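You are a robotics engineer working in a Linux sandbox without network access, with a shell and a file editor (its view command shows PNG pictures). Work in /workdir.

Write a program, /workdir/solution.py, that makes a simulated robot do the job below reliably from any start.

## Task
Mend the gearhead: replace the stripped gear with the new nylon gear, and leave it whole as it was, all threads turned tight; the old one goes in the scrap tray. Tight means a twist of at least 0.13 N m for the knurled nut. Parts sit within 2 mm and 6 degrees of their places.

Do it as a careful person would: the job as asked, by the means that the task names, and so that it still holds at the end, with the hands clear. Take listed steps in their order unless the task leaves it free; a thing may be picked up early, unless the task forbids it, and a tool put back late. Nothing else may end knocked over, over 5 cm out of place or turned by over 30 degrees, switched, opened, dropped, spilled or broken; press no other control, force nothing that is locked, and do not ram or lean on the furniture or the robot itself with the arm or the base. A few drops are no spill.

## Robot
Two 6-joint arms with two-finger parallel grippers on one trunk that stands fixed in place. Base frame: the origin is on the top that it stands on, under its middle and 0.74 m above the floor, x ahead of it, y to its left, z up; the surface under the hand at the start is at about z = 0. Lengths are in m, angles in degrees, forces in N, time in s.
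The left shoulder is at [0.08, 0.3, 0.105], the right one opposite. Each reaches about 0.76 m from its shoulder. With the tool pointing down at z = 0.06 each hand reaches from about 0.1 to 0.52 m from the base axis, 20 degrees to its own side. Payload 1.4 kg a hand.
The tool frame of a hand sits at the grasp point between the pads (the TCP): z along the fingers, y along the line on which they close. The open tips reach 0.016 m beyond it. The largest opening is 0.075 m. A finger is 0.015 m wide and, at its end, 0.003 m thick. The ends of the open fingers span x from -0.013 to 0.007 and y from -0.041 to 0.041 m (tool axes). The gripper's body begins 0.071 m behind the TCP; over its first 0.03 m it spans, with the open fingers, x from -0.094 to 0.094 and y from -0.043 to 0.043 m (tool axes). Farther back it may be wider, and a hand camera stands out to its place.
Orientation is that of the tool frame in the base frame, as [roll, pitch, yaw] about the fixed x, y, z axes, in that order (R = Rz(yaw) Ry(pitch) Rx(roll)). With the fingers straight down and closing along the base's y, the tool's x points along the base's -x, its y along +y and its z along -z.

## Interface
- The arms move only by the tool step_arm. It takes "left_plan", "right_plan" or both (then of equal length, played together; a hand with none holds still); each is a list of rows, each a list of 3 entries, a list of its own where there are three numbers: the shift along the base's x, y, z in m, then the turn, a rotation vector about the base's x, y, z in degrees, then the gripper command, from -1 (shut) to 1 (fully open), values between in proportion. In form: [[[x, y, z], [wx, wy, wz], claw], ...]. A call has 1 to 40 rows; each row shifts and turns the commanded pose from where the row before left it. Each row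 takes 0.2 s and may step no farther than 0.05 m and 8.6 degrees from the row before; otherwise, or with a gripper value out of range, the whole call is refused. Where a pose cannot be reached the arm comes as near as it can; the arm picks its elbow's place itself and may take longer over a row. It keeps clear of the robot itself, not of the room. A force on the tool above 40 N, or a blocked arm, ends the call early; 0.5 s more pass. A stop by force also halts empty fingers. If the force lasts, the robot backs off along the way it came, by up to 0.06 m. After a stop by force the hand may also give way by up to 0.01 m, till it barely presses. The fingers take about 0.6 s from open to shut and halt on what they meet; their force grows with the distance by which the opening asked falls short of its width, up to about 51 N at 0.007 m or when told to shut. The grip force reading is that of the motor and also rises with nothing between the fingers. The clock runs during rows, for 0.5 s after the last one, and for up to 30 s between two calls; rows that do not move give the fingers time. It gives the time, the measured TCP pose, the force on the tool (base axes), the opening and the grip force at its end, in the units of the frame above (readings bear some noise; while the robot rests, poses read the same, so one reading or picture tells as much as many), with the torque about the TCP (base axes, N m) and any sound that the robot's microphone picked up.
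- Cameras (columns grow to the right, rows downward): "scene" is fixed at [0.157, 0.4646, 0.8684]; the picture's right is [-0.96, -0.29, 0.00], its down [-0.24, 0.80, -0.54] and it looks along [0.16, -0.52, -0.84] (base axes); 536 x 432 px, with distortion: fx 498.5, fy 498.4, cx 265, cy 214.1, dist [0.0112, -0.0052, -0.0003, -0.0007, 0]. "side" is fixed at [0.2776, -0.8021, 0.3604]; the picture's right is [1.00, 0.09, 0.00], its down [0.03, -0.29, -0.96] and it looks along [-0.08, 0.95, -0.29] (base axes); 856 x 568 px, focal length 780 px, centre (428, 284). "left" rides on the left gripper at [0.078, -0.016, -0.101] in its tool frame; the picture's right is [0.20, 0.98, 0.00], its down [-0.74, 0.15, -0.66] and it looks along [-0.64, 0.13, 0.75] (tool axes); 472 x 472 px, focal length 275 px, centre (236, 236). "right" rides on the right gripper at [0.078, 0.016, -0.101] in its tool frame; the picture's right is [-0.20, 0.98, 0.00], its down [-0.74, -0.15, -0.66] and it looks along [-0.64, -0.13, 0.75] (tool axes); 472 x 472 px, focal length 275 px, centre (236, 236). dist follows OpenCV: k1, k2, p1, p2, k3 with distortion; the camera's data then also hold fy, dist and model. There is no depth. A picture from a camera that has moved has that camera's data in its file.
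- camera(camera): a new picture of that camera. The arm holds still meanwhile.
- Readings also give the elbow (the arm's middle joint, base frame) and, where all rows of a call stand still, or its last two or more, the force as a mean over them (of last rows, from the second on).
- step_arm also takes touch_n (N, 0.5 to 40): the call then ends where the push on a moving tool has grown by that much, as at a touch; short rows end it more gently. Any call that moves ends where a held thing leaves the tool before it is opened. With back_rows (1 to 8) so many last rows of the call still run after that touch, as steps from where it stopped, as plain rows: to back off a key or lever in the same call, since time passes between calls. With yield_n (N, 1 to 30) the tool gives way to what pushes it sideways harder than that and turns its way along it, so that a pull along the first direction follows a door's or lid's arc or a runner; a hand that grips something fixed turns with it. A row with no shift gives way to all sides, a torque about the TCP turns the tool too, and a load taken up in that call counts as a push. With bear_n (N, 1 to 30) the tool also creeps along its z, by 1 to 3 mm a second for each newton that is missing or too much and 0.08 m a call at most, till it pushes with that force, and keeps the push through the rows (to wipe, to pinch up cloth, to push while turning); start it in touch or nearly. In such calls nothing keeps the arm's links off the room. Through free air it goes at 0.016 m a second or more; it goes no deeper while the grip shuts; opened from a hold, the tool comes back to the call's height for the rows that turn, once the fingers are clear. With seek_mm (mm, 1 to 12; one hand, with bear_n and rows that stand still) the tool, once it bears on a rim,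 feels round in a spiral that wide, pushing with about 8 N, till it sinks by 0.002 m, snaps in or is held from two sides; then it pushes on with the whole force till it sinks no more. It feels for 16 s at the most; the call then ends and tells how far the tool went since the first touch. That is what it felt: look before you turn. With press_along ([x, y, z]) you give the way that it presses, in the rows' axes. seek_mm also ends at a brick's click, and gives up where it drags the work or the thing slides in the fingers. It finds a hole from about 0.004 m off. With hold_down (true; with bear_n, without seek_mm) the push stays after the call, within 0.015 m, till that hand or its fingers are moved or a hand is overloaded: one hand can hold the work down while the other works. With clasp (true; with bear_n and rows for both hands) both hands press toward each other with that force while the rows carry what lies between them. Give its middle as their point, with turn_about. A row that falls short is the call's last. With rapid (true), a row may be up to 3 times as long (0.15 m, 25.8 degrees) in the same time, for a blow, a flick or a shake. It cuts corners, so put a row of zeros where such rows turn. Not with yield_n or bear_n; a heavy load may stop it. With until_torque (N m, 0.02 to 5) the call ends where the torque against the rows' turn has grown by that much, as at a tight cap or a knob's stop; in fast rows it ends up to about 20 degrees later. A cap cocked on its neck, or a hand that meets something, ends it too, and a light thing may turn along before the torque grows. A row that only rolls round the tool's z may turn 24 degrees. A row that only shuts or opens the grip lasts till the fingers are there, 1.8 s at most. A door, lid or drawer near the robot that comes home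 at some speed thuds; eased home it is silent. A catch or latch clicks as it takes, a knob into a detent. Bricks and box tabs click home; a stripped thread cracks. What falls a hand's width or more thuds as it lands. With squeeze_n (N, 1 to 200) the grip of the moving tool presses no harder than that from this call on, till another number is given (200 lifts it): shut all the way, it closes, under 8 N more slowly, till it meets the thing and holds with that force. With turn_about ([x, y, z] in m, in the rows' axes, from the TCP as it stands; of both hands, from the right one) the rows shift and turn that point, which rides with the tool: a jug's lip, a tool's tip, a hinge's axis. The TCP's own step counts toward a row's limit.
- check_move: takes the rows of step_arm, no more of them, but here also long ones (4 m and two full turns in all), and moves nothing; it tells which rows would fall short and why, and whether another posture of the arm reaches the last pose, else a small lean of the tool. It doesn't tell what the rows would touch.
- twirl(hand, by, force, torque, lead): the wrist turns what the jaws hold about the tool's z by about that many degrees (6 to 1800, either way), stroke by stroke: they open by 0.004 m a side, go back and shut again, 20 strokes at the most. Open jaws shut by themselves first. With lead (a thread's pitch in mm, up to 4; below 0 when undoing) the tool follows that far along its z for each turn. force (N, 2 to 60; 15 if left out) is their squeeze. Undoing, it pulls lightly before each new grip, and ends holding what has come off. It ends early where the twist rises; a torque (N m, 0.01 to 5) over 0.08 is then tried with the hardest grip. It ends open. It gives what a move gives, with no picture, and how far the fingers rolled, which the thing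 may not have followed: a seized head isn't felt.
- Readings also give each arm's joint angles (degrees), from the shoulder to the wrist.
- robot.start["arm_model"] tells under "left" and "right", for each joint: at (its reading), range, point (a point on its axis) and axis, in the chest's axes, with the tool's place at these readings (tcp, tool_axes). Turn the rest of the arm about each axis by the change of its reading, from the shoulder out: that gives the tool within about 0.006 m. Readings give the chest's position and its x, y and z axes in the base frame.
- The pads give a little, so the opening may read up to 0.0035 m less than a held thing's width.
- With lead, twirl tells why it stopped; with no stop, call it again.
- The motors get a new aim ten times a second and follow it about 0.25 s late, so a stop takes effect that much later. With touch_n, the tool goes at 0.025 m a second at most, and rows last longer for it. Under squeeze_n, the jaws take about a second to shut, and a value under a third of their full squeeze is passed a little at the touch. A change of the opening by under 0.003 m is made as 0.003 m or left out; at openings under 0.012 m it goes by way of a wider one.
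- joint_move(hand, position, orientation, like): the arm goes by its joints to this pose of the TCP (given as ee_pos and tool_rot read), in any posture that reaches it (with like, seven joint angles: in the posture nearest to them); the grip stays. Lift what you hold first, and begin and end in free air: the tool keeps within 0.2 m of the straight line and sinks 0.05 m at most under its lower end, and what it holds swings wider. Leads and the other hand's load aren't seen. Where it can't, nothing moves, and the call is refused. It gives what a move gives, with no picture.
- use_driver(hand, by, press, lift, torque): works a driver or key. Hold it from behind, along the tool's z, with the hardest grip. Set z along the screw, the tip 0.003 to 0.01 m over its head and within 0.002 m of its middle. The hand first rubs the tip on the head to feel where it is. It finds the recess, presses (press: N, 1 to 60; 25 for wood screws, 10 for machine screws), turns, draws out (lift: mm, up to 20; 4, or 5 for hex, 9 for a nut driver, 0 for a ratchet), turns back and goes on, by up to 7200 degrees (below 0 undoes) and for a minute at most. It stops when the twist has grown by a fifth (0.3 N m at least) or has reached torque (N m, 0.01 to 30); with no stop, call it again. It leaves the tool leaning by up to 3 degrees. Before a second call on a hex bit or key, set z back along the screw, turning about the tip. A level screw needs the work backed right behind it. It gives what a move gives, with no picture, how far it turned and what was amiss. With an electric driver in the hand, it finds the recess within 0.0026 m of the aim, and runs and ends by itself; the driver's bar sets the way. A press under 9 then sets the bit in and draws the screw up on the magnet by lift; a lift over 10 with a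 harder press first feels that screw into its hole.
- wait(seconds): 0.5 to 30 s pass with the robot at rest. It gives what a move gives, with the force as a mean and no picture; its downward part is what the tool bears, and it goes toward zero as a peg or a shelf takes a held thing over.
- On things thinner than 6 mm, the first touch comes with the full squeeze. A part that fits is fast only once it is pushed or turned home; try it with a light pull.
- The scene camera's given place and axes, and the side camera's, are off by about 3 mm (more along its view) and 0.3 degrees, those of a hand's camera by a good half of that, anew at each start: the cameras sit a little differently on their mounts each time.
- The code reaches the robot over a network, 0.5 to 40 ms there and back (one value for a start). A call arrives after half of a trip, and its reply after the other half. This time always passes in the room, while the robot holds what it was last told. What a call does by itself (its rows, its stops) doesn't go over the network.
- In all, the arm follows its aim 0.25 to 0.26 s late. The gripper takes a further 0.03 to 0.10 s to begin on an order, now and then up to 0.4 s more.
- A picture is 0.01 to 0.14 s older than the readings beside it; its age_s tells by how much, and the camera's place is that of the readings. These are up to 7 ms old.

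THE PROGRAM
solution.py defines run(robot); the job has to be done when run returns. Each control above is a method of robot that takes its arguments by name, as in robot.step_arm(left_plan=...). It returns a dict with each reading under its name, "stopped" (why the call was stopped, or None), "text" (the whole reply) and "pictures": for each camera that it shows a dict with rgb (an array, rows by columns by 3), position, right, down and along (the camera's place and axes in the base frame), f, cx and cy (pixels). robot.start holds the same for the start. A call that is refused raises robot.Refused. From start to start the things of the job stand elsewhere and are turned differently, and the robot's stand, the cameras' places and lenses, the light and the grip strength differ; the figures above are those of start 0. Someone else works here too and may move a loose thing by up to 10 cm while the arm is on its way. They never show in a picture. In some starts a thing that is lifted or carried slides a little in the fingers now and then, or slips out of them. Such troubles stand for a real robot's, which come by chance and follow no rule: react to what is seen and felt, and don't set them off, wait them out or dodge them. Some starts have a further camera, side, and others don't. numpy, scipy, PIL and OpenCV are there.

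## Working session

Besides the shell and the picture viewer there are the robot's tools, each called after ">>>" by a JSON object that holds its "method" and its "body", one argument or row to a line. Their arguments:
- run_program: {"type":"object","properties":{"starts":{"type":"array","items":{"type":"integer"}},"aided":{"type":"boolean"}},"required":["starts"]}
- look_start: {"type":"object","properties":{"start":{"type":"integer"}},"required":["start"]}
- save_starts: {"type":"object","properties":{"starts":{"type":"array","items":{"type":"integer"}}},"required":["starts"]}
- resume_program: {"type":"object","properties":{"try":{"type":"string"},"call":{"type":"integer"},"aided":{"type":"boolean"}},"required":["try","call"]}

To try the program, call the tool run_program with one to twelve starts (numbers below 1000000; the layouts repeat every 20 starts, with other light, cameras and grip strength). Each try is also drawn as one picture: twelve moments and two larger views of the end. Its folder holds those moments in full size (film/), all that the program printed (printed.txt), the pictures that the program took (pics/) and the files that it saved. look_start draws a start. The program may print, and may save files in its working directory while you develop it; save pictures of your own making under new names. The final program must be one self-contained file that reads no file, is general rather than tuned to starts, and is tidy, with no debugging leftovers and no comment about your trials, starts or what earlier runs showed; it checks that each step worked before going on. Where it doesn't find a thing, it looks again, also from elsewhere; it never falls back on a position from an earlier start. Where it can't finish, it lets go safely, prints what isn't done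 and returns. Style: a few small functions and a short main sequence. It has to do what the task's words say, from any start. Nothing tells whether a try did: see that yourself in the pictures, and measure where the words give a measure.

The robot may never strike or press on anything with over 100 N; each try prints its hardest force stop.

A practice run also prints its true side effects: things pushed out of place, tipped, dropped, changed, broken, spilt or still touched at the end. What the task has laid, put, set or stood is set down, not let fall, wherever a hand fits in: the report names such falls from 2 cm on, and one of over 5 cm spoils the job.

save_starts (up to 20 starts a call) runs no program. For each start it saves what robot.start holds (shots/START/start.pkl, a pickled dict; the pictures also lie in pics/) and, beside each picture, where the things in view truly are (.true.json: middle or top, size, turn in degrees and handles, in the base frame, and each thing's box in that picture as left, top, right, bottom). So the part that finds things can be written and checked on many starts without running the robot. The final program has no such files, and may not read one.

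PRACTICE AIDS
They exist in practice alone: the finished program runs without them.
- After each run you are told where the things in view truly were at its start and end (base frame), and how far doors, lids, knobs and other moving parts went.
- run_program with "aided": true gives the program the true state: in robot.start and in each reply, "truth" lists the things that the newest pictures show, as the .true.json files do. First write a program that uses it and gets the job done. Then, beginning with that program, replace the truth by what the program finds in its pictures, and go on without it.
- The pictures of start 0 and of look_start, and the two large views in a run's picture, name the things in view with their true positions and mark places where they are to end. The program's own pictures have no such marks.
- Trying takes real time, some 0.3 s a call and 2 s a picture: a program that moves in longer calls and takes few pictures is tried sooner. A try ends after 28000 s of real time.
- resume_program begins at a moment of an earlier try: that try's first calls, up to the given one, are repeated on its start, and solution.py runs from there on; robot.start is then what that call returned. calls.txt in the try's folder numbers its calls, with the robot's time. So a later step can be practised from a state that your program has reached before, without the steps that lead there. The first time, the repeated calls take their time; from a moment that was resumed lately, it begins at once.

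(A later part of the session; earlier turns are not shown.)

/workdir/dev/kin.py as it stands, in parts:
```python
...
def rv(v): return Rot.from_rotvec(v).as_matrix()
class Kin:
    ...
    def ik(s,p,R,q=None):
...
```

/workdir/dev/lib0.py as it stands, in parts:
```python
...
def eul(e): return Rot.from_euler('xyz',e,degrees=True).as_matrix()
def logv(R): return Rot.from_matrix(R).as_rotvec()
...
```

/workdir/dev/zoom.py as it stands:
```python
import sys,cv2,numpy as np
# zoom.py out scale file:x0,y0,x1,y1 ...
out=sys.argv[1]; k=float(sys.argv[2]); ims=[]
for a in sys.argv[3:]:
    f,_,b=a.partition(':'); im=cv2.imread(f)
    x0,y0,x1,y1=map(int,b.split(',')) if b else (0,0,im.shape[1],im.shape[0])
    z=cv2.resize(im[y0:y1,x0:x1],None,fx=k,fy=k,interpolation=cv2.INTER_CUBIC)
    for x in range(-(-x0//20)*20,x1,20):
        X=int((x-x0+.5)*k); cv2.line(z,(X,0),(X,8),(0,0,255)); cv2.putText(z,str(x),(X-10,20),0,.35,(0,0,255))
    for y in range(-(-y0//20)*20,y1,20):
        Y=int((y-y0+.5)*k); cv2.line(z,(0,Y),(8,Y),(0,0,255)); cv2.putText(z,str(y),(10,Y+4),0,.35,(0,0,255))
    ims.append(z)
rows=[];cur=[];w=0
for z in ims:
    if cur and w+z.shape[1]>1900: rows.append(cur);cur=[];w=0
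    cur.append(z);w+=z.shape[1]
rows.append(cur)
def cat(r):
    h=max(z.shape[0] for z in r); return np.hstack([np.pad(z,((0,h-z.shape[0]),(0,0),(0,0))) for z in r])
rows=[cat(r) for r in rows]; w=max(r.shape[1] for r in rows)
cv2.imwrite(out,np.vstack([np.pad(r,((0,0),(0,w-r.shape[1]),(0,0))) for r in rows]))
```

```bash
cd /workdir/dev; cat > vis0.py <<'E'
from lib0 import *
import cv2, glob, json
from scipy.ndimage import map_coordinates
class View:
    def __init__(s,pic):
        s.rgb=pic['rgb']; s.img=cv2.GaussianBlur(pic['rgb'].astype(np.float32),(0,0),.6)
        s.R=Rot.from_matrix(np.array([pic['right'],pic['down'],pic['along']]).T).as_matrix(); s.p=np.array(pic['position'],float)
        s.f=pic['f']; s.c=np.array([pic['cx'],pic['cy']])-.5
    def project(s,P,x=None):
        R,p=s.moved(x)
        c=(P-p)@R
        return c[...,:2]/np.maximum(c[...,2:],1e-3)*s.f+s.c
    def moved(s,x):
        return (s.R,s.p) if x is None else (rv(x[3:6])@s.R, s.p+x[:3])
    def onplane(s,uv,z):
        uv=np.atleast_2d(uv); d=np.c_[(uv-s.c)/s.f,np.ones(len(uv))]@s.R.T
        return s.p+d*((z-s.p[2])/d[:,2])[:,None]
def sample(img,uv):
    uv=uv.astype(np.float32)
    return cv2.remap(img,uv[...,0],uv[...,1],cv2.INTER_LINEAR,borderMode=cv2.BORDER_REPLICATE)
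def seg(a,b,step=.003,trim=.001,n=None):
    a=np.array(a,float);b=np.array(b,float);L=np.linalg.norm(b-a);t=(b-a)/L
    n=n or max(2,int(L/step))
    P=a+np.linspace(trim,L-trim,n)[:,None]*t
    return np.stack([P,P+t*1e-4],1)
def rect(x0,x1,y0,y1,z,step=.003,ns=(None,)*4):
    c=[(x0,y0,z),(x1,y0,z),(x1,y1,z),(x0,y1,z)]
    return np.concatenate([seg(c[i],c[(i+1)%4],step,n=ns[i]) for i in range(4)])
def ring(x,y,z,r,n=16):
    a=np.arange(n)*2*np.pi/n; a=np.stack([a,a+.01],1)
    return np.stack([x+r*np.cos(a),y+r*np.sin(a),z+0*a],-1)
def hidden(P,eye,boxes):
    if not len(boxes): return np.zeros(len(P),bool)
    B=np.array(boxes); d=(eye-P)[:,None,:]; d=np.where(np.abs(d)<1e-9,1e-9,d)
    t0=(B[None,:,0]-P[:,None])/d; t1=(B[None,:,1]-P[:,None])/d
    lo=np.minimum(t0,t1).max(2); hi=np.maximum(t0,t1).min(2)
    return ((hi>np.maximum(lo,0)+.003)&(lo<1)).any(1)
def box(x,y,z0,z1,hx,hy=None):
    hy=hx if hy is None else hy
    return [[x-hx,y-hy,z0],[x+hx,y+hy,z1]]
def normals(uv2):
    t=uv2[:,1]-uv2[:,0]; t/=np.linalg.norm(t,axis=1)[:,None]+1e-12
    return np.c_[t[:,1],-t[:,0]]
def find_edges(img,uv,n,span):
    s=np.arange(-span-1,span+1.01,.5); t=np.c_[-n[:,1],n[:,0]]
    pts=uv[:,None]+s[None,:,None]*n[:,None]
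    prof=sum(sample(img,pts+k*t[:,None]) for k in(-1,0,1))/3
    g=np.linalg.norm(prof[:,2:]-prof[:,:-2],axis=2); s=s[1:-1]
    peak=(g[:,1:-1]>=g[:,2:])&(g[:,1:-1]>=g[:,:-2])
    sc=np.sqrt(g[:,1:-1])*peak*np.exp(-.5*(s[1:-1]/span)**2)
    i=sc.argmax(1)+1; k=np.arange(len(uv))
    a,b,c=g[k,i-1],g[k,i],g[k,i+1]
    off=s[i]+.25*(a-c)/np.minimum(a-2*b+c,-1e-6)
    ok=(sc.max(1)>0)&(b>5)
    return np.where(ok,off,0),np.where(ok,np.minimum(b/20,1),0)
def fit(img,proj,x,sig,spans=(6,4,2.5,1.5,1.5),keep=None):
    x=np.array(x,float); x0=x.copy(); sig=np.array(sig,float)
    for span in spans:
        u=proj(x); n=normals(u); uv=u[:,0]
        off,w=find_edges(img,uv,n,span)
        if keep is not None: w=w*keep(x,uv)
        J=np.stack([((proj(x+1e-3*sig*e)[:,0]-uv)*n).sum(1)*1e3 for e in np.eye(len(x))],1)
        d=np.zeros(len(x))
        for it in range(6):
            r=off-J@d; W=w/(1+(r/(span*.25))**2)**2
            H=J.T@(J*W[:,None])+np.eye(len(x))
            d=np.linalg.solve(H,J.T@(W*off)-(x-x0)/sig)
        x=x+d*sig
    r=off-J@d
    return x,np.linalg.inv(H)*np.outer(sig,sig),r,w,uv,n
def shift_search(img,uv,n,reach):
    gx=cv2.Sobel(img,cv2.CV_32F,1,0)/8; gy=cv2.Sobel(img,cv2.CV_32F,0,1)/8
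    S=np.dstack([(gx*gx).sum(2),(gx*gy).sum(2),(gy*gy).sum(2)]); m=S[...,0]+S[...,2]
    F=cv2.GaussianBlur(np.dstack([S[...,0]-S[...,2],2*S[...,1]])/(m+100)[...,None],(0,0),2)
    d=np.mgrid[-reach:reach+1:2,-reach:reach+1:2].reshape(2,-1).T
    o=np.c_[n[:,0]**2-n[:,1]**2,2*n[:,0]*n[:,1]]
    sc=(sample(F,uv[None]+d[:,None])*o).sum((1,2))
    return d[sc.argmax()],sc.max()
def finger_mask(hand,opening,m=5):
    M=np.zeros((472,472),np.uint8); k=(0.075-opening)/.075
    L=np.array([(158,204),(166,215),(182,355),(20,385),(42,340),(130,250)],float); L0=np.array([(232,189),(238,205),(240,350),(150,370),(165,305),(205,235)],float)
    Rr=np.array([(316,175),(345,208),(472,300),(472,400),(355,385),(313,200)],float); R0=np.array([(235,189),(255,225),(325,310),(325,360),(240,350),(233,205)],float)
    for a,b in((L,L0),(Rr,R0)): cv2.fillPoly(M,[np.int32(a+(b-a)*k)],1)
    M[345:]=1
    M=cv2.dilate(M,np.ones((2*m+1,2*m+1),np.uint8)); M[:3]=M[:,:3]=M[:,-3:]=1
    return (M if hand=='right' else M[:,::-1]).astype(np.float32)
def draw(view,uv,r=None,w=None,k=3):
    im=cv2.resize(view.rgb[...,::-1],None,fx=k,fy=k,interpolation=cv2.INTER_CUBIC).copy()
    for i,p in enumerate(uv):
        if w is not None and w[i]<=0: continue
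        col=(0,0,255) if r is None or abs(r[i])<.7 else (255,0,255)
        cv2.circle(im,tuple(np.int32(np.clip((p+.5)*k*8,-1e5,1e5))),10,col,-1,cv2.LINE_AA,3)
    return im
def mosaic(ims,name,cols=3):
    ims=list(ims)+[np.zeros_like(ims[0])]*(-len(ims)%cols)
    cv2.imwrite('/workdir/pics/'+name+'.png',np.vstack([np.hstack(ims[i:i+cols]) for i in range(0,len(ims),cols)]))
E
cat > cal1.py <<'E'
from vis0 import *
geo=dict(px=.0442,py=.105,pz=.005,lx=.012,l0=-.008,l1=.042,cz=.054,nx=.0195,ny=.059,nz=.066,nr=.0092,nh=.0027,kx=.017,ky=.0915,kz=.018,cx=.029,cy=.068,br=.009,bz=.058,sz=.077,sr=.0037,sy=-.03)
def model(g):
    E={'plate':rect(-g['px'],g['px'],-g['py'],g['py'],g['pz'],ns=(28,60,28,60)),
       'label':rect(-g['lx'],g['lx'],g['l0'],g['l1'],g['cz'],ns=(10,20,10,20)),
       'nut':np.concatenate([ring(a*g['nx'],b*g['ny'],g['nz'],g['nr'],20) for a in(-1,1) for b in(-1,1)]),
       'hole':np.concatenate([ring(a*g['nx'],b*g['ny'],g['nz'],g['nh'],8) for a in(-1,1) for b in(-1,1)]),
       'clamp':np.concatenate([np.concatenate([seg((-g['kx'],b*g['ky'],g['kz']),(g['kx'],b*g['ky'],g['kz']),n=10)]+[seg((a*g['kx'],b*g['ky'],g['kz']),(a*g['kx'],b*.07,g['kz']),n=7) for a in(-1,1)]) for b in(-1,1)]),
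       'cover':np.concatenate([seg((a*g['cx'],-.046,g['cz']),(a*g['cx'],.046,g['cz']),n=25) for a in(-1,1)]+[seg((-.009,a*g['cy'],g['cz']),(.009,a*g['cy'],g['cz']),n=7) for a in(-1,1)]),
       'shaft':ring(0,g['sy'],g['sz'],g['sr'],10)}
    return np.concatenate(list(E.values())),np.concatenate([[k]*len(v) for k,v in E.items()])
boxes=[box(0,0,.005,.053,.0285,.0675),box(0,-.03,.05,.076,.004),box(0,0,0,.017,.016,.091)]+[box(a*.0195,b*.059,.054,.065,.009) for a in(-1,1) for b in(-1,1)]
def load(pat):
    out=[]
    for f in sorted(glob.glob(pat)):
        sn=pickle.load(open(f,'rb'))
        if sn['cam']!=sn['hand'] or sn['tag'] in('mat','shut'): continue
        s=int(f.split('start')[1].split('/')[0]); st=pickle.load(open(f'../shots/{s}/start.pkl','rb'))
        T={t['name']:t for t in json.load(open(f'../shots/{s}/pics/000_scene.true.json'))['things']}
        sn['G']=np.array(T['gearhead cover']['centre'])*[1,1,0]; sn['s']=s; sn['kin']=Kin(st,sn['hand']); out.append(sn)
    return out
def track(sn,g,coarse=True):
    v=sn.setdefault('v',View(sn['pic'])); E,lab=model(g); h=sn['hand']; G=sn['G']
    M=finger_mask(h,sn['read'][h+'_opening'])
    if coarse:
        best=None
        for a in np.radians([-4,-2,0,2,4]):
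            x=np.r_[0,0,0,v.R[:,2]*a]; u=v.project(E+G,x); k=(~hidden(E[:,0],v.p-G,boxes))&(sample(M,u[None,:,0])[0]<.5)
            d,sc=shift_search(v.img,u[k,0],normals(u[k]),40)
            if best is None or sc>best[0]: best=(sc,x,d)
        _,x,d=best; v.R=rv(v.R@np.array([d[1],-d[0],0])/v.f*.9)@rv(x[3:])@v.R
    keep=lambda x,uv:(~hidden(E[:,0],v.p+x[:3]-G,boxes))&(sample(M,uv[None])[0]<.5)
    x,C,r,w,uv,n=fit(v.img,lambda x:v.project(E+G,x),np.zeros(6),[.01]*3+[.05]*3,(10,8,6,4,2.5,1.5,1.5) if coarse else (2,1.5,1.5),keep)
    v.R,v.p=v.moved(x); sn.update(r=r,w=w,uv=uv,n=n,C=C,lab=lab)
if __name__=='__main__':
    S=load('../runs/00[34]*/snap*.pkl'); print(len(S))
    for sn in S: track(sn,geo)
    free=[k for k in geo if k not in('ny','nz')]
    for it in range(5):
        H=np.eye(len(free))/.002**2; b=np.zeros(len(free))
        E,lab=model(geo); dE=[(model({**geo,k:geo[k]+1e-5})[0]) for k in free]
        for sn in S:
            v=sn['v'];G=sn['G'];r=sn['r'];W=sn['w']/(1+(r/.5)**2)**2
            if (np.abs(r[sn['w']>0])<.7).mean()<.5: continue
            uv=v.project(E[:,0]+G); n=sn['n']
            Jg=np.stack([((v.project(e[:,0]+G)-uv)*n).sum(1)/1e-5 for e in dE],1)
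            Jx=np.stack([((v.project(E[:,0]+G,e*1e-5)-uv)*n).sum(1)/1e-5 for e in np.eye(6)],1)
            Jg=Jg-Jx@np.linalg.solve(Jx.T@(Jx*W[:,None]),Jx.T@(Jg*W[:,None]))
            H+=Jg.T@(Jg*W[:,None]); b+=Jg.T@(W*r)
        for k,d in zip(free,np.linalg.solve(H,b)): geo[k]+=d
        for sn in S: track(sn,geo,False)
    print({k:round(v*1000,2) for k,v in geo.items()})
    for sn in S:
        v=sn['v'];v0=View(sn['pic']);h=sn['hand'];p=np.array(sn['read'][h+'_ee_pos']);R=eul(sn['read'][h+'_tool_rot'])
        Rt=v.R@v0.R.T@R; pt=v.p+v.R@v0.R.T@(p-v0.p)
        q=np.radians(sn['read'][h+'_joint angles'])[[0,1,3,4,5,6]]; k=sn['kin']; q,_=k.ik(p,R,q); qt,ok=k.ik(pt,Rt,q)
        m=sn['w']>0
        print(sn['s'],h[0],'n=%d in=%.2f'%(m.sum(),(np.abs(sn['r'][m])<.7).mean()),((pt-p)*1000).round(1),np.degrees(logv(Rt@R.T)).round(2),'dq',np.degrees(qt-q).round(2),'q',np.degrees(q).round(0))
        sn['true']=(pt,Rt)
    pickle.dump(S,open('S1.pkl','wb'))
    mosaic([draw(sn['v'],sn['uv'],sn['r'],sn['w'],2)[:600] for sn in S[2:60:10]],'m',2)
E
python3 cal1.py
```

```text
53
{'px': np.float64(44.53), 'py': np.float64(104.68), 'pz': np.float64(5.3), 'lx': np.float64(12.12), 'l0': np.float64(-8.09), 'l1': np.float64(42.17), 'cz': np.float64(53.16), 'nx': np.float64(19.5), 'ny': 59.0, 'nz': 66.0, 'nr': np.float64(9.38), 'nh': np.float64(3.0), 'kx': np.float64(17.36), 'ky': np.float64(91.56), 'kz': np.float64(17.92), 'cx': np.float64(28.99), 'cy': np.float64(68.0), 'br': np.float64(9.0), 'bz': np.float64(58.0), 'sz': np.float64(76.68), 'sr': np.float64(3.83), 'sy': np.float64(-29.81)}
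7 r n=331 in=0.95 [ 3.9 -2.4 -2.7] [-0.15  0.3   0.18] dq [-0.69  0.83 -0.29 -0.2  -0.01 -0.87] q [27.  9. 93. 77. 90.  8.]
7 r n=332 in=0.98 [ 4.2 -1.8 -3.3] [-0.5   0.27  0.26] dq [-0.51  0.97 -0.46  0.01  0.22 -0.77] q [39. 18. 82. 80. 90.  9.]
7 r n=385 in=0.98 [ 3.  -2.7 -2.8] [-0.43  0.49  0.61] dq [-0.51  0.87 -0.5   0.28  0.07 -1.11] q [36. 23. 75. 82. 90. 36.]
7 r n=340 in=0.97 [ 2.7 -4.3 -3.1] [-0.62  0.7   0.51] dq [-0.68  0.92 -0.47  0.48  0.11 -1.19] q [36. 23. 83. 75. 90. 36.]
7 r n=320 in=0.99 [ 3.5 -2.5 -3.6] [-0.7   0.85  0.04] dq [-0.62  1.37 -0.97  0.71 -0.02 -0.66] q [41. 25. 79. 75. 90. -4.]
7 r n=350 in=0.97 [ 1.5 -0.9 -3.7] [-0.72  0.79  0.14] dq [-0.27  1.16 -0.64  0.55 -0.04 -0.41] q [ 45.  23.  84.  74.  90. -44.]
7 r n=410 in=0.93 [ 0.   0.5 -3.8] [-0.53  0.92  0.43] dq [ 0.01  1.08 -0.42  0.39 -0.19 -0.43] q [ 41.  16.  92.  72.  90. -49.]
7 r n=272 in=0.96 [-0.7 -0.3 -4.3] [-0.79  0.56  0.2 ] dq [ 0.08  0.78  0.    0.17  0.04 -0.12] q [ 52.  16.  91.  72.  90. -77.]
7 r n=288 in=0.98 [ 3.7 -2.1 -3. ] [-0.4   0.52  0.34] dq [-0.59  1.06 -0.58  0.17  0.02 -0.93] q [36. 16. 92. 72. 90.  6.]
7 r n=264 in=0.99 [ 0.6 -4.8 -3. ] [-0.35  0.72  0.66] dq [-0.8   0.53  0.13  0.14 -0.01 -1.46] q [ 29.   9. 100.  71.  90.  69.]
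7 r n=213 in=1.00 [ 0.7 -5.  -2.8] [-0.39  0.73  0.52] dq [-0.84  0.52  0.1   0.21  0.01 -1.36] q [ 29.   9. 100.  71.  90.  69.]
7 r n=225 in=0.99 [ 0.6 -4.9 -2.9] [-0.42  0.72  0.55] dq [-0.79  0.52  0.1   0.2   0.04 -1.35] q [ 29.   9. 100.  71.  90.  69.]
7 r n=233 in=0.99 [ 0.6 -4.9 -2.9] [-0.42  0.7   0.52] dq [-0.79  0.49  0.13  0.19  0.05 -1.3 ] q [ 29.   9. 100.  71.  90.  69.]
1 r n=308 in=0.95 [ 3.8 -2.9 -0. ] [-1.8  -0.52  1.49] dq [ 0.3   0.89 -0.86  0.63  1.75 -1.19] q [37.  7. 96. 76. 90.  0.]
1 r n=284 in=0.98 [ 1.1 -3.7 -0.8] [-2.07 -0.69  2.  ] dq [ 0.76  0.47 -0.43  0.54  2.12 -1.22] q [ 34.   3. 108.  70.  90.  38.]
1 r n=259 in=0.90 [ 4.6 -1.2  0.6] [-1.64 -0.59  1.56] dq [ 0.31  0.97 -0.99  0.62  1.64 -1.23] q [ 40.   9. 100.  70.  90. -39.]
1 r n=350 in=0.94 [ 5.8  0.1 -0.5] [-1.3  -0.91  1.55] dq [ 0.14  1.07 -1.    0.37  1.52 -1.41] q [ 52.  14.  92.  74.  90. -38.]
1 r n=274 in=0.98 [ 5.6 -1.7 -1.2] [-1.57 -1.1   1.71] dq [ 0.17  1.04 -1.12  0.62  1.83 -1.54] q [52. 25. 78. 77. 90.  0.]
1 l n=286 in=0.94 [ 7.4 15.7 -0.2] [ 4.1   2.37 -1.28] dq [-1.73  3.48 -5.01  6.25  0.27 -3.01] q [57. 37. 55. 84. 90.  0.]
1 l n=327 in=0.96 [ 9.3 19.6  0.4] [ 4.56  2.28 -1.05] dq [-2.3   1.93 -2.16  5.32  0.26 -3.34] q [ 64.  31.  71.  79.  90. -40.]
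1 l n=260 in=0.98 [ 4.8 14.   0.2] [ 3.9   3.08 -1.51] dq [-1.48  4.03 -5.8   6.72  0.34 -2.98] q [50. 36. 63. 81. 90. 41.]
13 r n=312 in=0.98 [-1.5 -4.6  2.5] [-1.99  3.08 -1.52] dq [-0.74  2.55 -2.5   3.6   0.34  0.79] q [ 28.   1. 103.  76.  90.   0.]
13 r n=268 in=0.96 [ 0.6 -2.1  1.7] [-1.63  3.51 -1.28] dq [-0.59  3.37 -2.98  3.48  0.11  0.7 ] q [ 23.  -4. 114.  70.  90.  38.]
13 r n=251 in=0.82 [-1.6 -8.7  0.6] [-2.91  3.13 -1.65] dq [-1.02  2.74 -2.32  3.77  0.86  0.65] q [ 32.   4. 107.  70.  90. -39.]
13 r n=385 in=0.95 [  0.8 -14.    1.6] [-3.17  2.31 -1.68] dq [-1.88  1.71 -1.61  3.77  0.63 -0.18] q [ 46.   6. 102.  72.  90. -44.]
13 r n=194 in=0.71 [  3.6 -10.7  -4.1] [-2.06  3.37 -1.44] dq [-2.29  2.54 -1.63  2.94 -0.92 -0.88] q [46. 16. 90. 73. 90. -0.]
16 r n=316 in=0.97 [ 0.5  3.7 -0.4] [-0.04 -2.2  -0.46] dq [ 1.19 -0.99  0.92 -1.63  1.41  1.62] q [37.  7. 97. 76. 90.  0.]
16 r n=313 in=0.99 [ 0.8  2.6 -0.9] [-0.37 -2.28 -0.  ] dq [ 1.3  -1.07  0.94 -1.53  1.6   1.28] q [ 34.   2. 108.  70.  90.  38.]
16 r n=268 in=0.94 [-1.   3.3  0.9] [-0.   -1.87 -0.5 ] dq [ 1.18 -0.95  0.86 -1.32  1.25  1.67] q [ 40.   9. 100.  70.  90. -39.]
16 r n=338 in=0.98 [-2.5  5.7  0.4] [ 0.25 -2.13 -0.15] dq [ 1.68 -0.71  0.79 -1.56  1.56  1.8 ] q [ 51.  14.  93.  73.  90. -39.]
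16 r n=263 in=0.97 [-1.4  6.1 -0.7] [ 0.24 -2.3  -0.04] dq [ 1.44 -0.66  0.86 -1.78  1.71  1.46] q [52. 25. 78. 76. 90. -0.]
16 l n=321 in=0.90 [ 0.9 -5.5 -4.2] [-0.88  0.17 -1.67] dq [ 0.22  0.55 -0.03 -1.15 -0.63 -1.44] q [57. 36. 56. 87. 90.  0.]
16 l n=333 in=0.88 [-2.7 -6.1 -5. ] [-0.44  0.48 -1.71] dq [ 0.6   0.67  0.   -0.85 -0.62 -1.11] q [ 64.  30.  72.  78.  90. -40.]
16 l n=325 in=0.95 [-0.2 -2.6 -3.6] [-0.63  0.26 -2.13] dq [ 0.18  0.38  0.23 -0.91 -0.6  -1.95] q [50. 36. 63. 81. 90. 41.]
3 r n=306 in=0.97 [ 8.2 -6.9 -1.4] [-2.03  2.19  3.93] dq [-1.29  3.31 -2.08  1.71  0.62 -5.21] q [ 34.  -7. 111.  76.  90.   1.]
3 r n=271 in=0.99 [ 5.2 -9.  -2.1] [-1.78  2.25  4.39] dq [-1.51  3.2  -1.61  1.21  0.68 -5.88] q [ 30. -13. 121.  72.  90.  36.]
3 r n=193 in=0.81 [-2.4 -3.5  0.9] [-2.93 -3.56  3.81] dq [ 3.42 -2.11  2.14 -0.85  4.54 -0.39] q [ 39.  -6. 116.  70.  90. -37.]
3 r n=358 in=0.96 [ 9.6 -4.7 -1.5] [-3.12  1.21  4.01] dq [-1.1   3.01 -2.08  2.25  1.03 -5.08] q [ 53.  -1. 110.  71.  90. -36.]
3 r n=266 in=0.96 [11.3 -8.2 -1.5] [-3.19  1.27  4.07] dq [-1.43  3.07 -2.69  2.9   1.03 -5.47] q [54. 10. 99. 71. 90. -0.]
4 r n=294 in=0.95 [-0.3  4.1 -1.1] [ 1.06 -1.63  1.59] dq [ 0.87 -1.16  1.6  -2.29  0.6  -0.73] q [51. 24. 76. 80. 90.  0.]
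4 r n=320 in=0.98 [-4.7  3.4 -1. ] [ 0.68 -1.78  2.03] dq [ 1.55 -1.46  1.86 -2.07  0.91 -0.49] q [49. 19. 88. 73. 90. 40.]
4 r n=300 in=0.96 [-0.1  6.4 -0.5] [ 1.18 -1.67  1.68] dq [ 1.01 -0.92  1.27 -2.29  0.63 -0.68] q [ 53.  25.  81.  75.  90. -40.]
4 r n=334 in=0.96 [ 0.8  6.5 -1.9] [ 1.16 -1.31  1.74] dq [ 0.72 -0.5   1.04 -2.21  0.55 -1.03] q [ 60.  34.  63.  83.  90. -30.]
4 l n=313 in=0.96 [ -2.3 -10.3  -3. ] [-1.91 -1.48  0.12] dq [ 1.32 -0.97  1.57 -3.01 -0.18  1.45] q [46. 16. 86. 78. 90.  0.]
4 l n=265 in=0.79 [-5.4 -3.9 -3. ] [-3.48 -1.61  0.22] dq [ 0.83 -3.38  4.2  -4.6  -0.64  1.06] q [ 55.  12.  98.  71.  90. -39.]
4 l n=313 in=0.98 [-1.7 -8.6 -2.2] [-1.89 -1.69 -0.36] dq [ 1.11 -1.36  2.03 -3.19 -0.38  0.75] q [39. 18. 90. 73. 90. 40.]
4 l n=207 in=0.77 [-5.2 -2.7 -1.2] [-4.81 -1.47  0.35] dq [ 0.24 -4.92  6.58 -6.5  -1.34  0.66] q [ 57.  25.  77.  77.  90. -33.]
4 l n=242 in=0.97 [ -3.7 -10.5  -4.9] [-1.78 -0.9   0.08] dq [ 1.07 -0.57  1.76 -3.18 -0.16  1.15] q [58. 39. 57. 84. 90. -0.]
6 r n=313 in=0.98 [ 0.4 -1.8  2. ] [-1.52 -1.2  -0.72] dq [ 0.8  -0.25 -0.25  0.41  1.94  1.51] q [ 34.  -8. 112.  75.  90.   0.]
6 r n=294 in=0.98 [ 0.5 -1.1  0.9] [-1.77 -1.28 -0.36] dq [ 1.34 -0.28 -0.22  0.33  2.17  1.7 ] q [ 30. -13. 122.  71.  90.  36.]
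6 r n=254 in=0.86 [ 1.3 -2.2  2. ] [-1.79 -1.23 -0.76] dq [ 0.76  0.14 -0.3   0.36  2.16  1.53] q [ 39.  -6. 116.  70.  90. -37.]
6 r n=354 in=0.97 [ 2.  -2.   2.5] [-1.34 -1.64 -0.69] dq [ 0.61  0.07 -0.38  0.45  2.11  1.31] q [ 53.  -1. 109.  72.  90. -37.]
6 r n=284 in=0.96 [ 1.5 -1.3  1.4] [-1.26 -1.79 -0.69] dq [ 0.7  -0.08 -0.21  0.29  2.2   1.38] q [54. 10. 99. 72. 90. -0.]
```

View /workdir/pics/m.png

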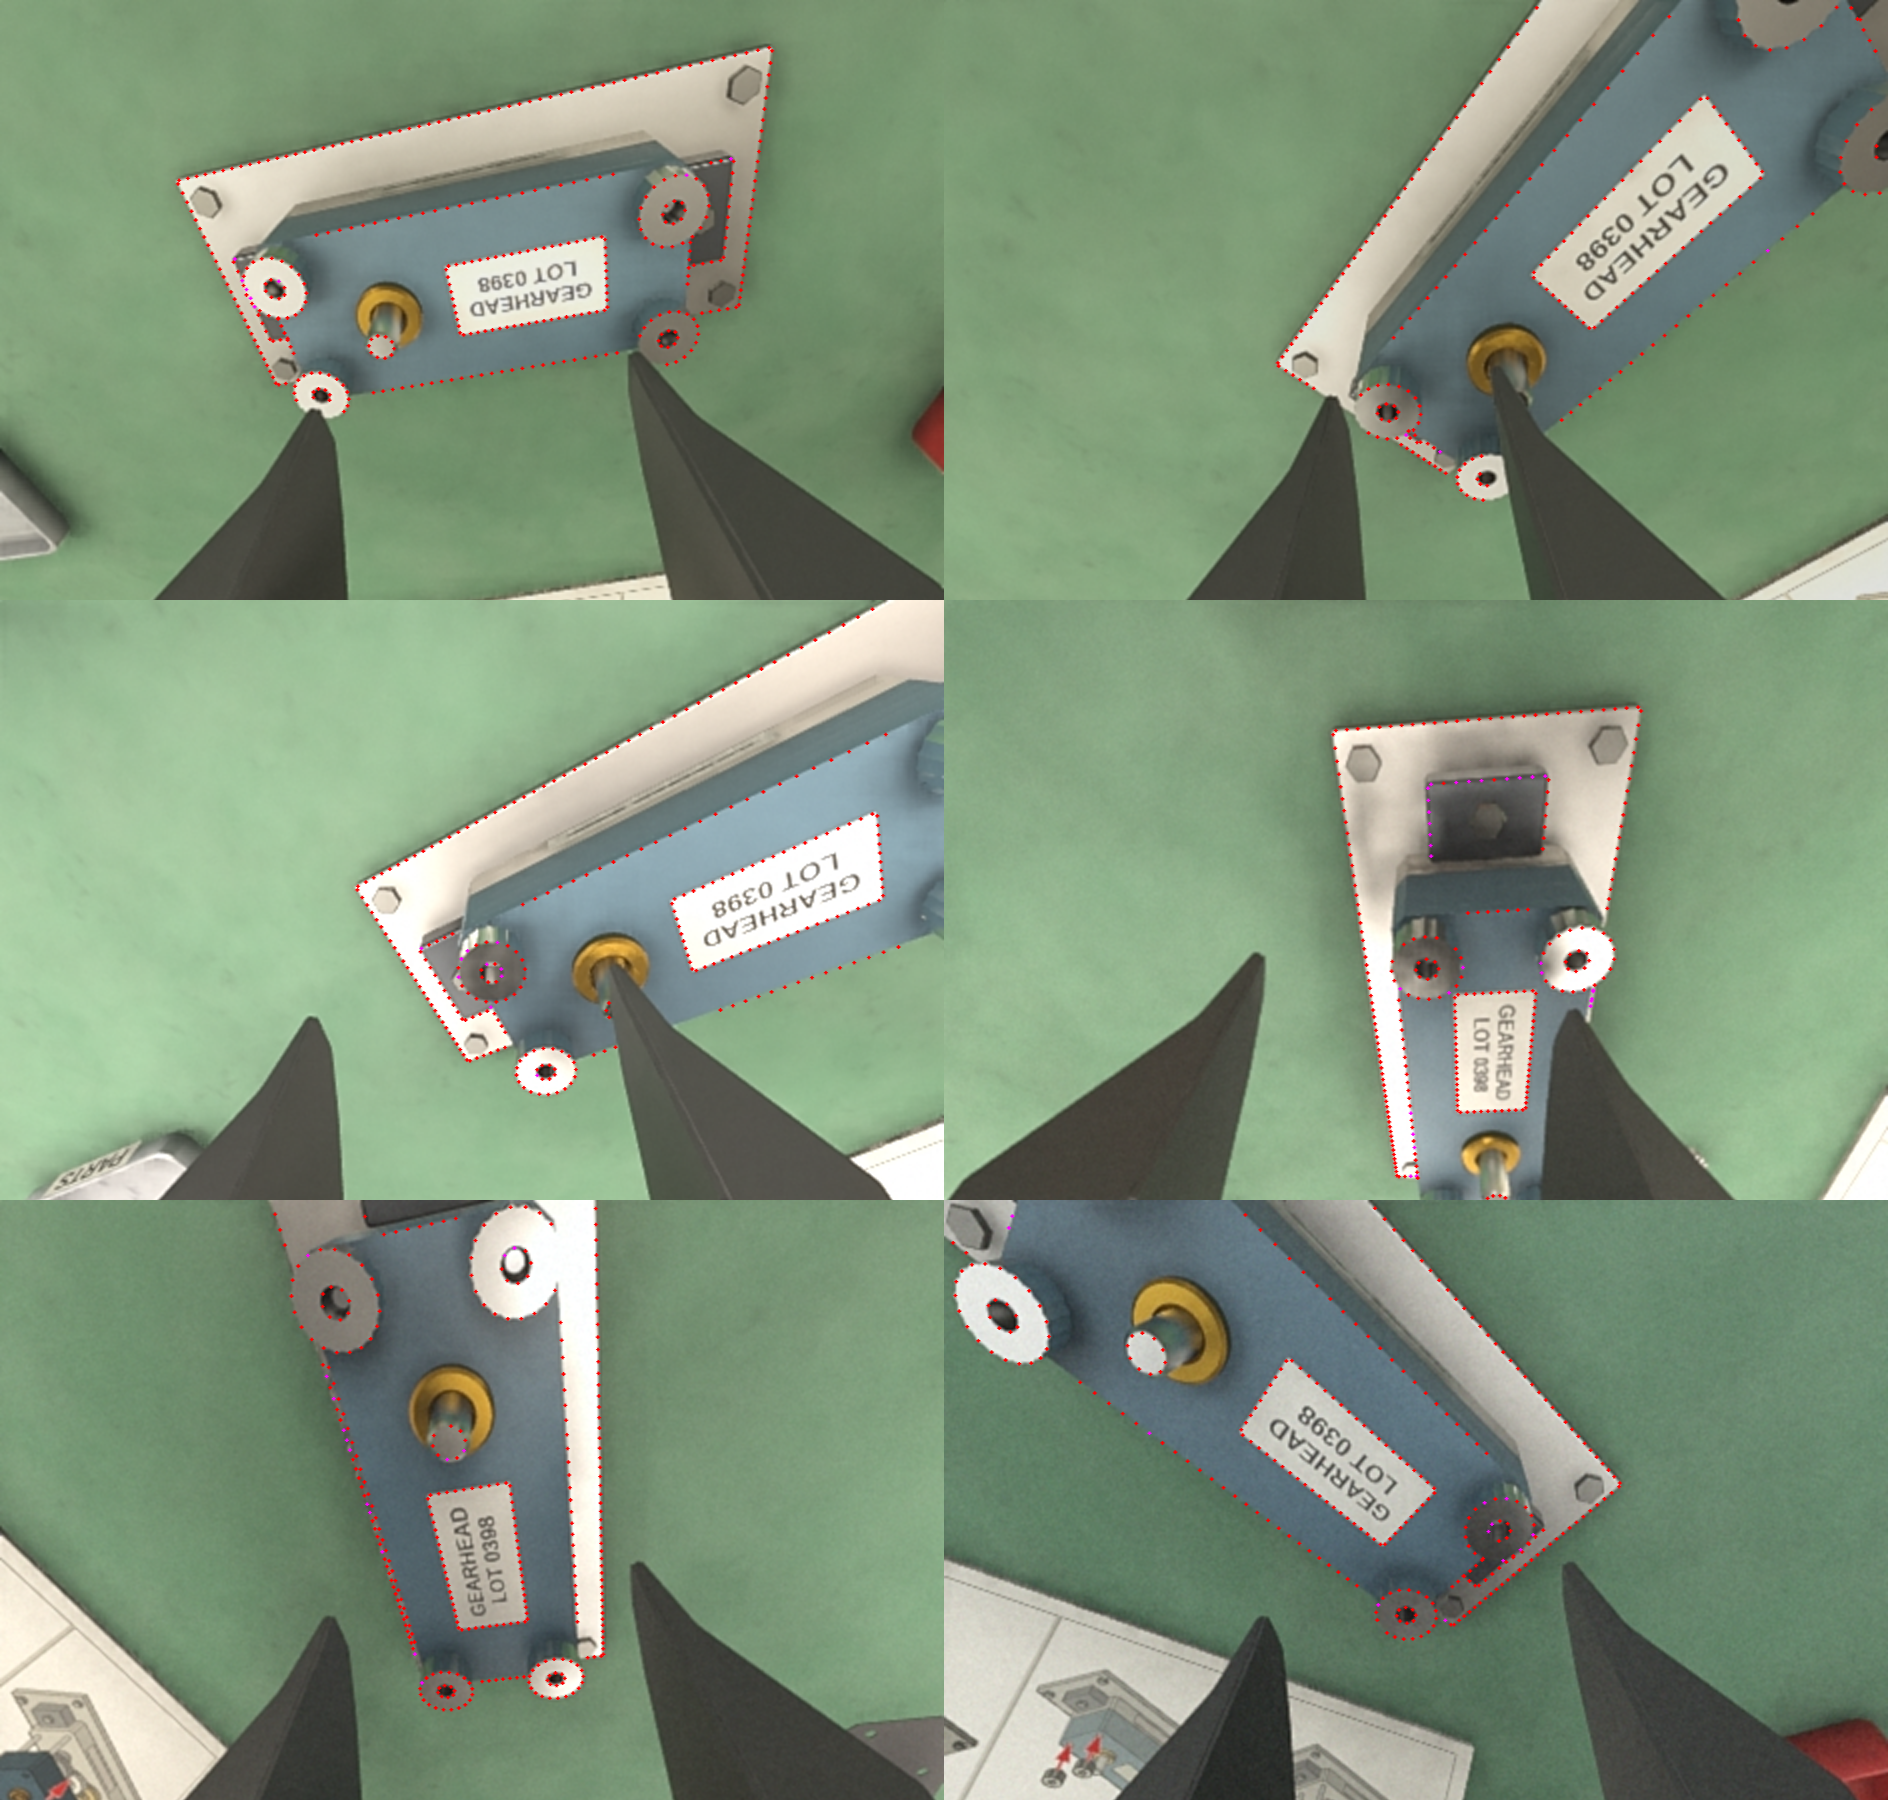

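```bash
cd /workdir; python3 - <<'E'
import pickle,cv2,glob
for f in sorted(glob.glob('runs/004_start16/snap*')):
    s=pickle.load(open(f,'rb')); h=s['hand']
    im=s['pic']['rgb'][...,::-1]
    if h=='left': im=im[:,::-1]
    im=cv2.convertScaleAbs(im,alpha=1.7)
    cv2.imwrite('pics/t_%s.png'%f[-7:-4],im); print(f,h,s['tag'],s['read'][h+'_opening'])
E
python3 dev/zoom.py pics/z.png 4 pics/t_001.png:90,160,400,310 pics/t_007.png:170,160,310,310 pics/t_008.png:90,160,400,310 pics/t_012.png:170,160,310,310 pics/t_004.png:130,160,340,310  pics/t_011.png:130,160,340,310
```

```text
runs/004_start16/snap001.pkl right mat 0.075
runs/004_start16/snap002.pkl right g 0.075
runs/004_start16/snap003.pkl right g 0.075
runs/004_start16/snap004.pkl right g 0.0301
runs/004_start16/snap005.pkl right g 0.0744
runs/004_start16/snap006.pkl right g 0.0744
runs/004_start16/snap007.pkl right shut 0.0
runs/004_start16/snap008.pkl left mat 0.075
runs/004_start16/snap009.pkl left g 0.075
runs/004_start16/snap010.pkl left g 0.075
runs/004_start16/snap011.pkl left g 0.0301
runs/004_start16/snap012.pkl left shut 0.0
```

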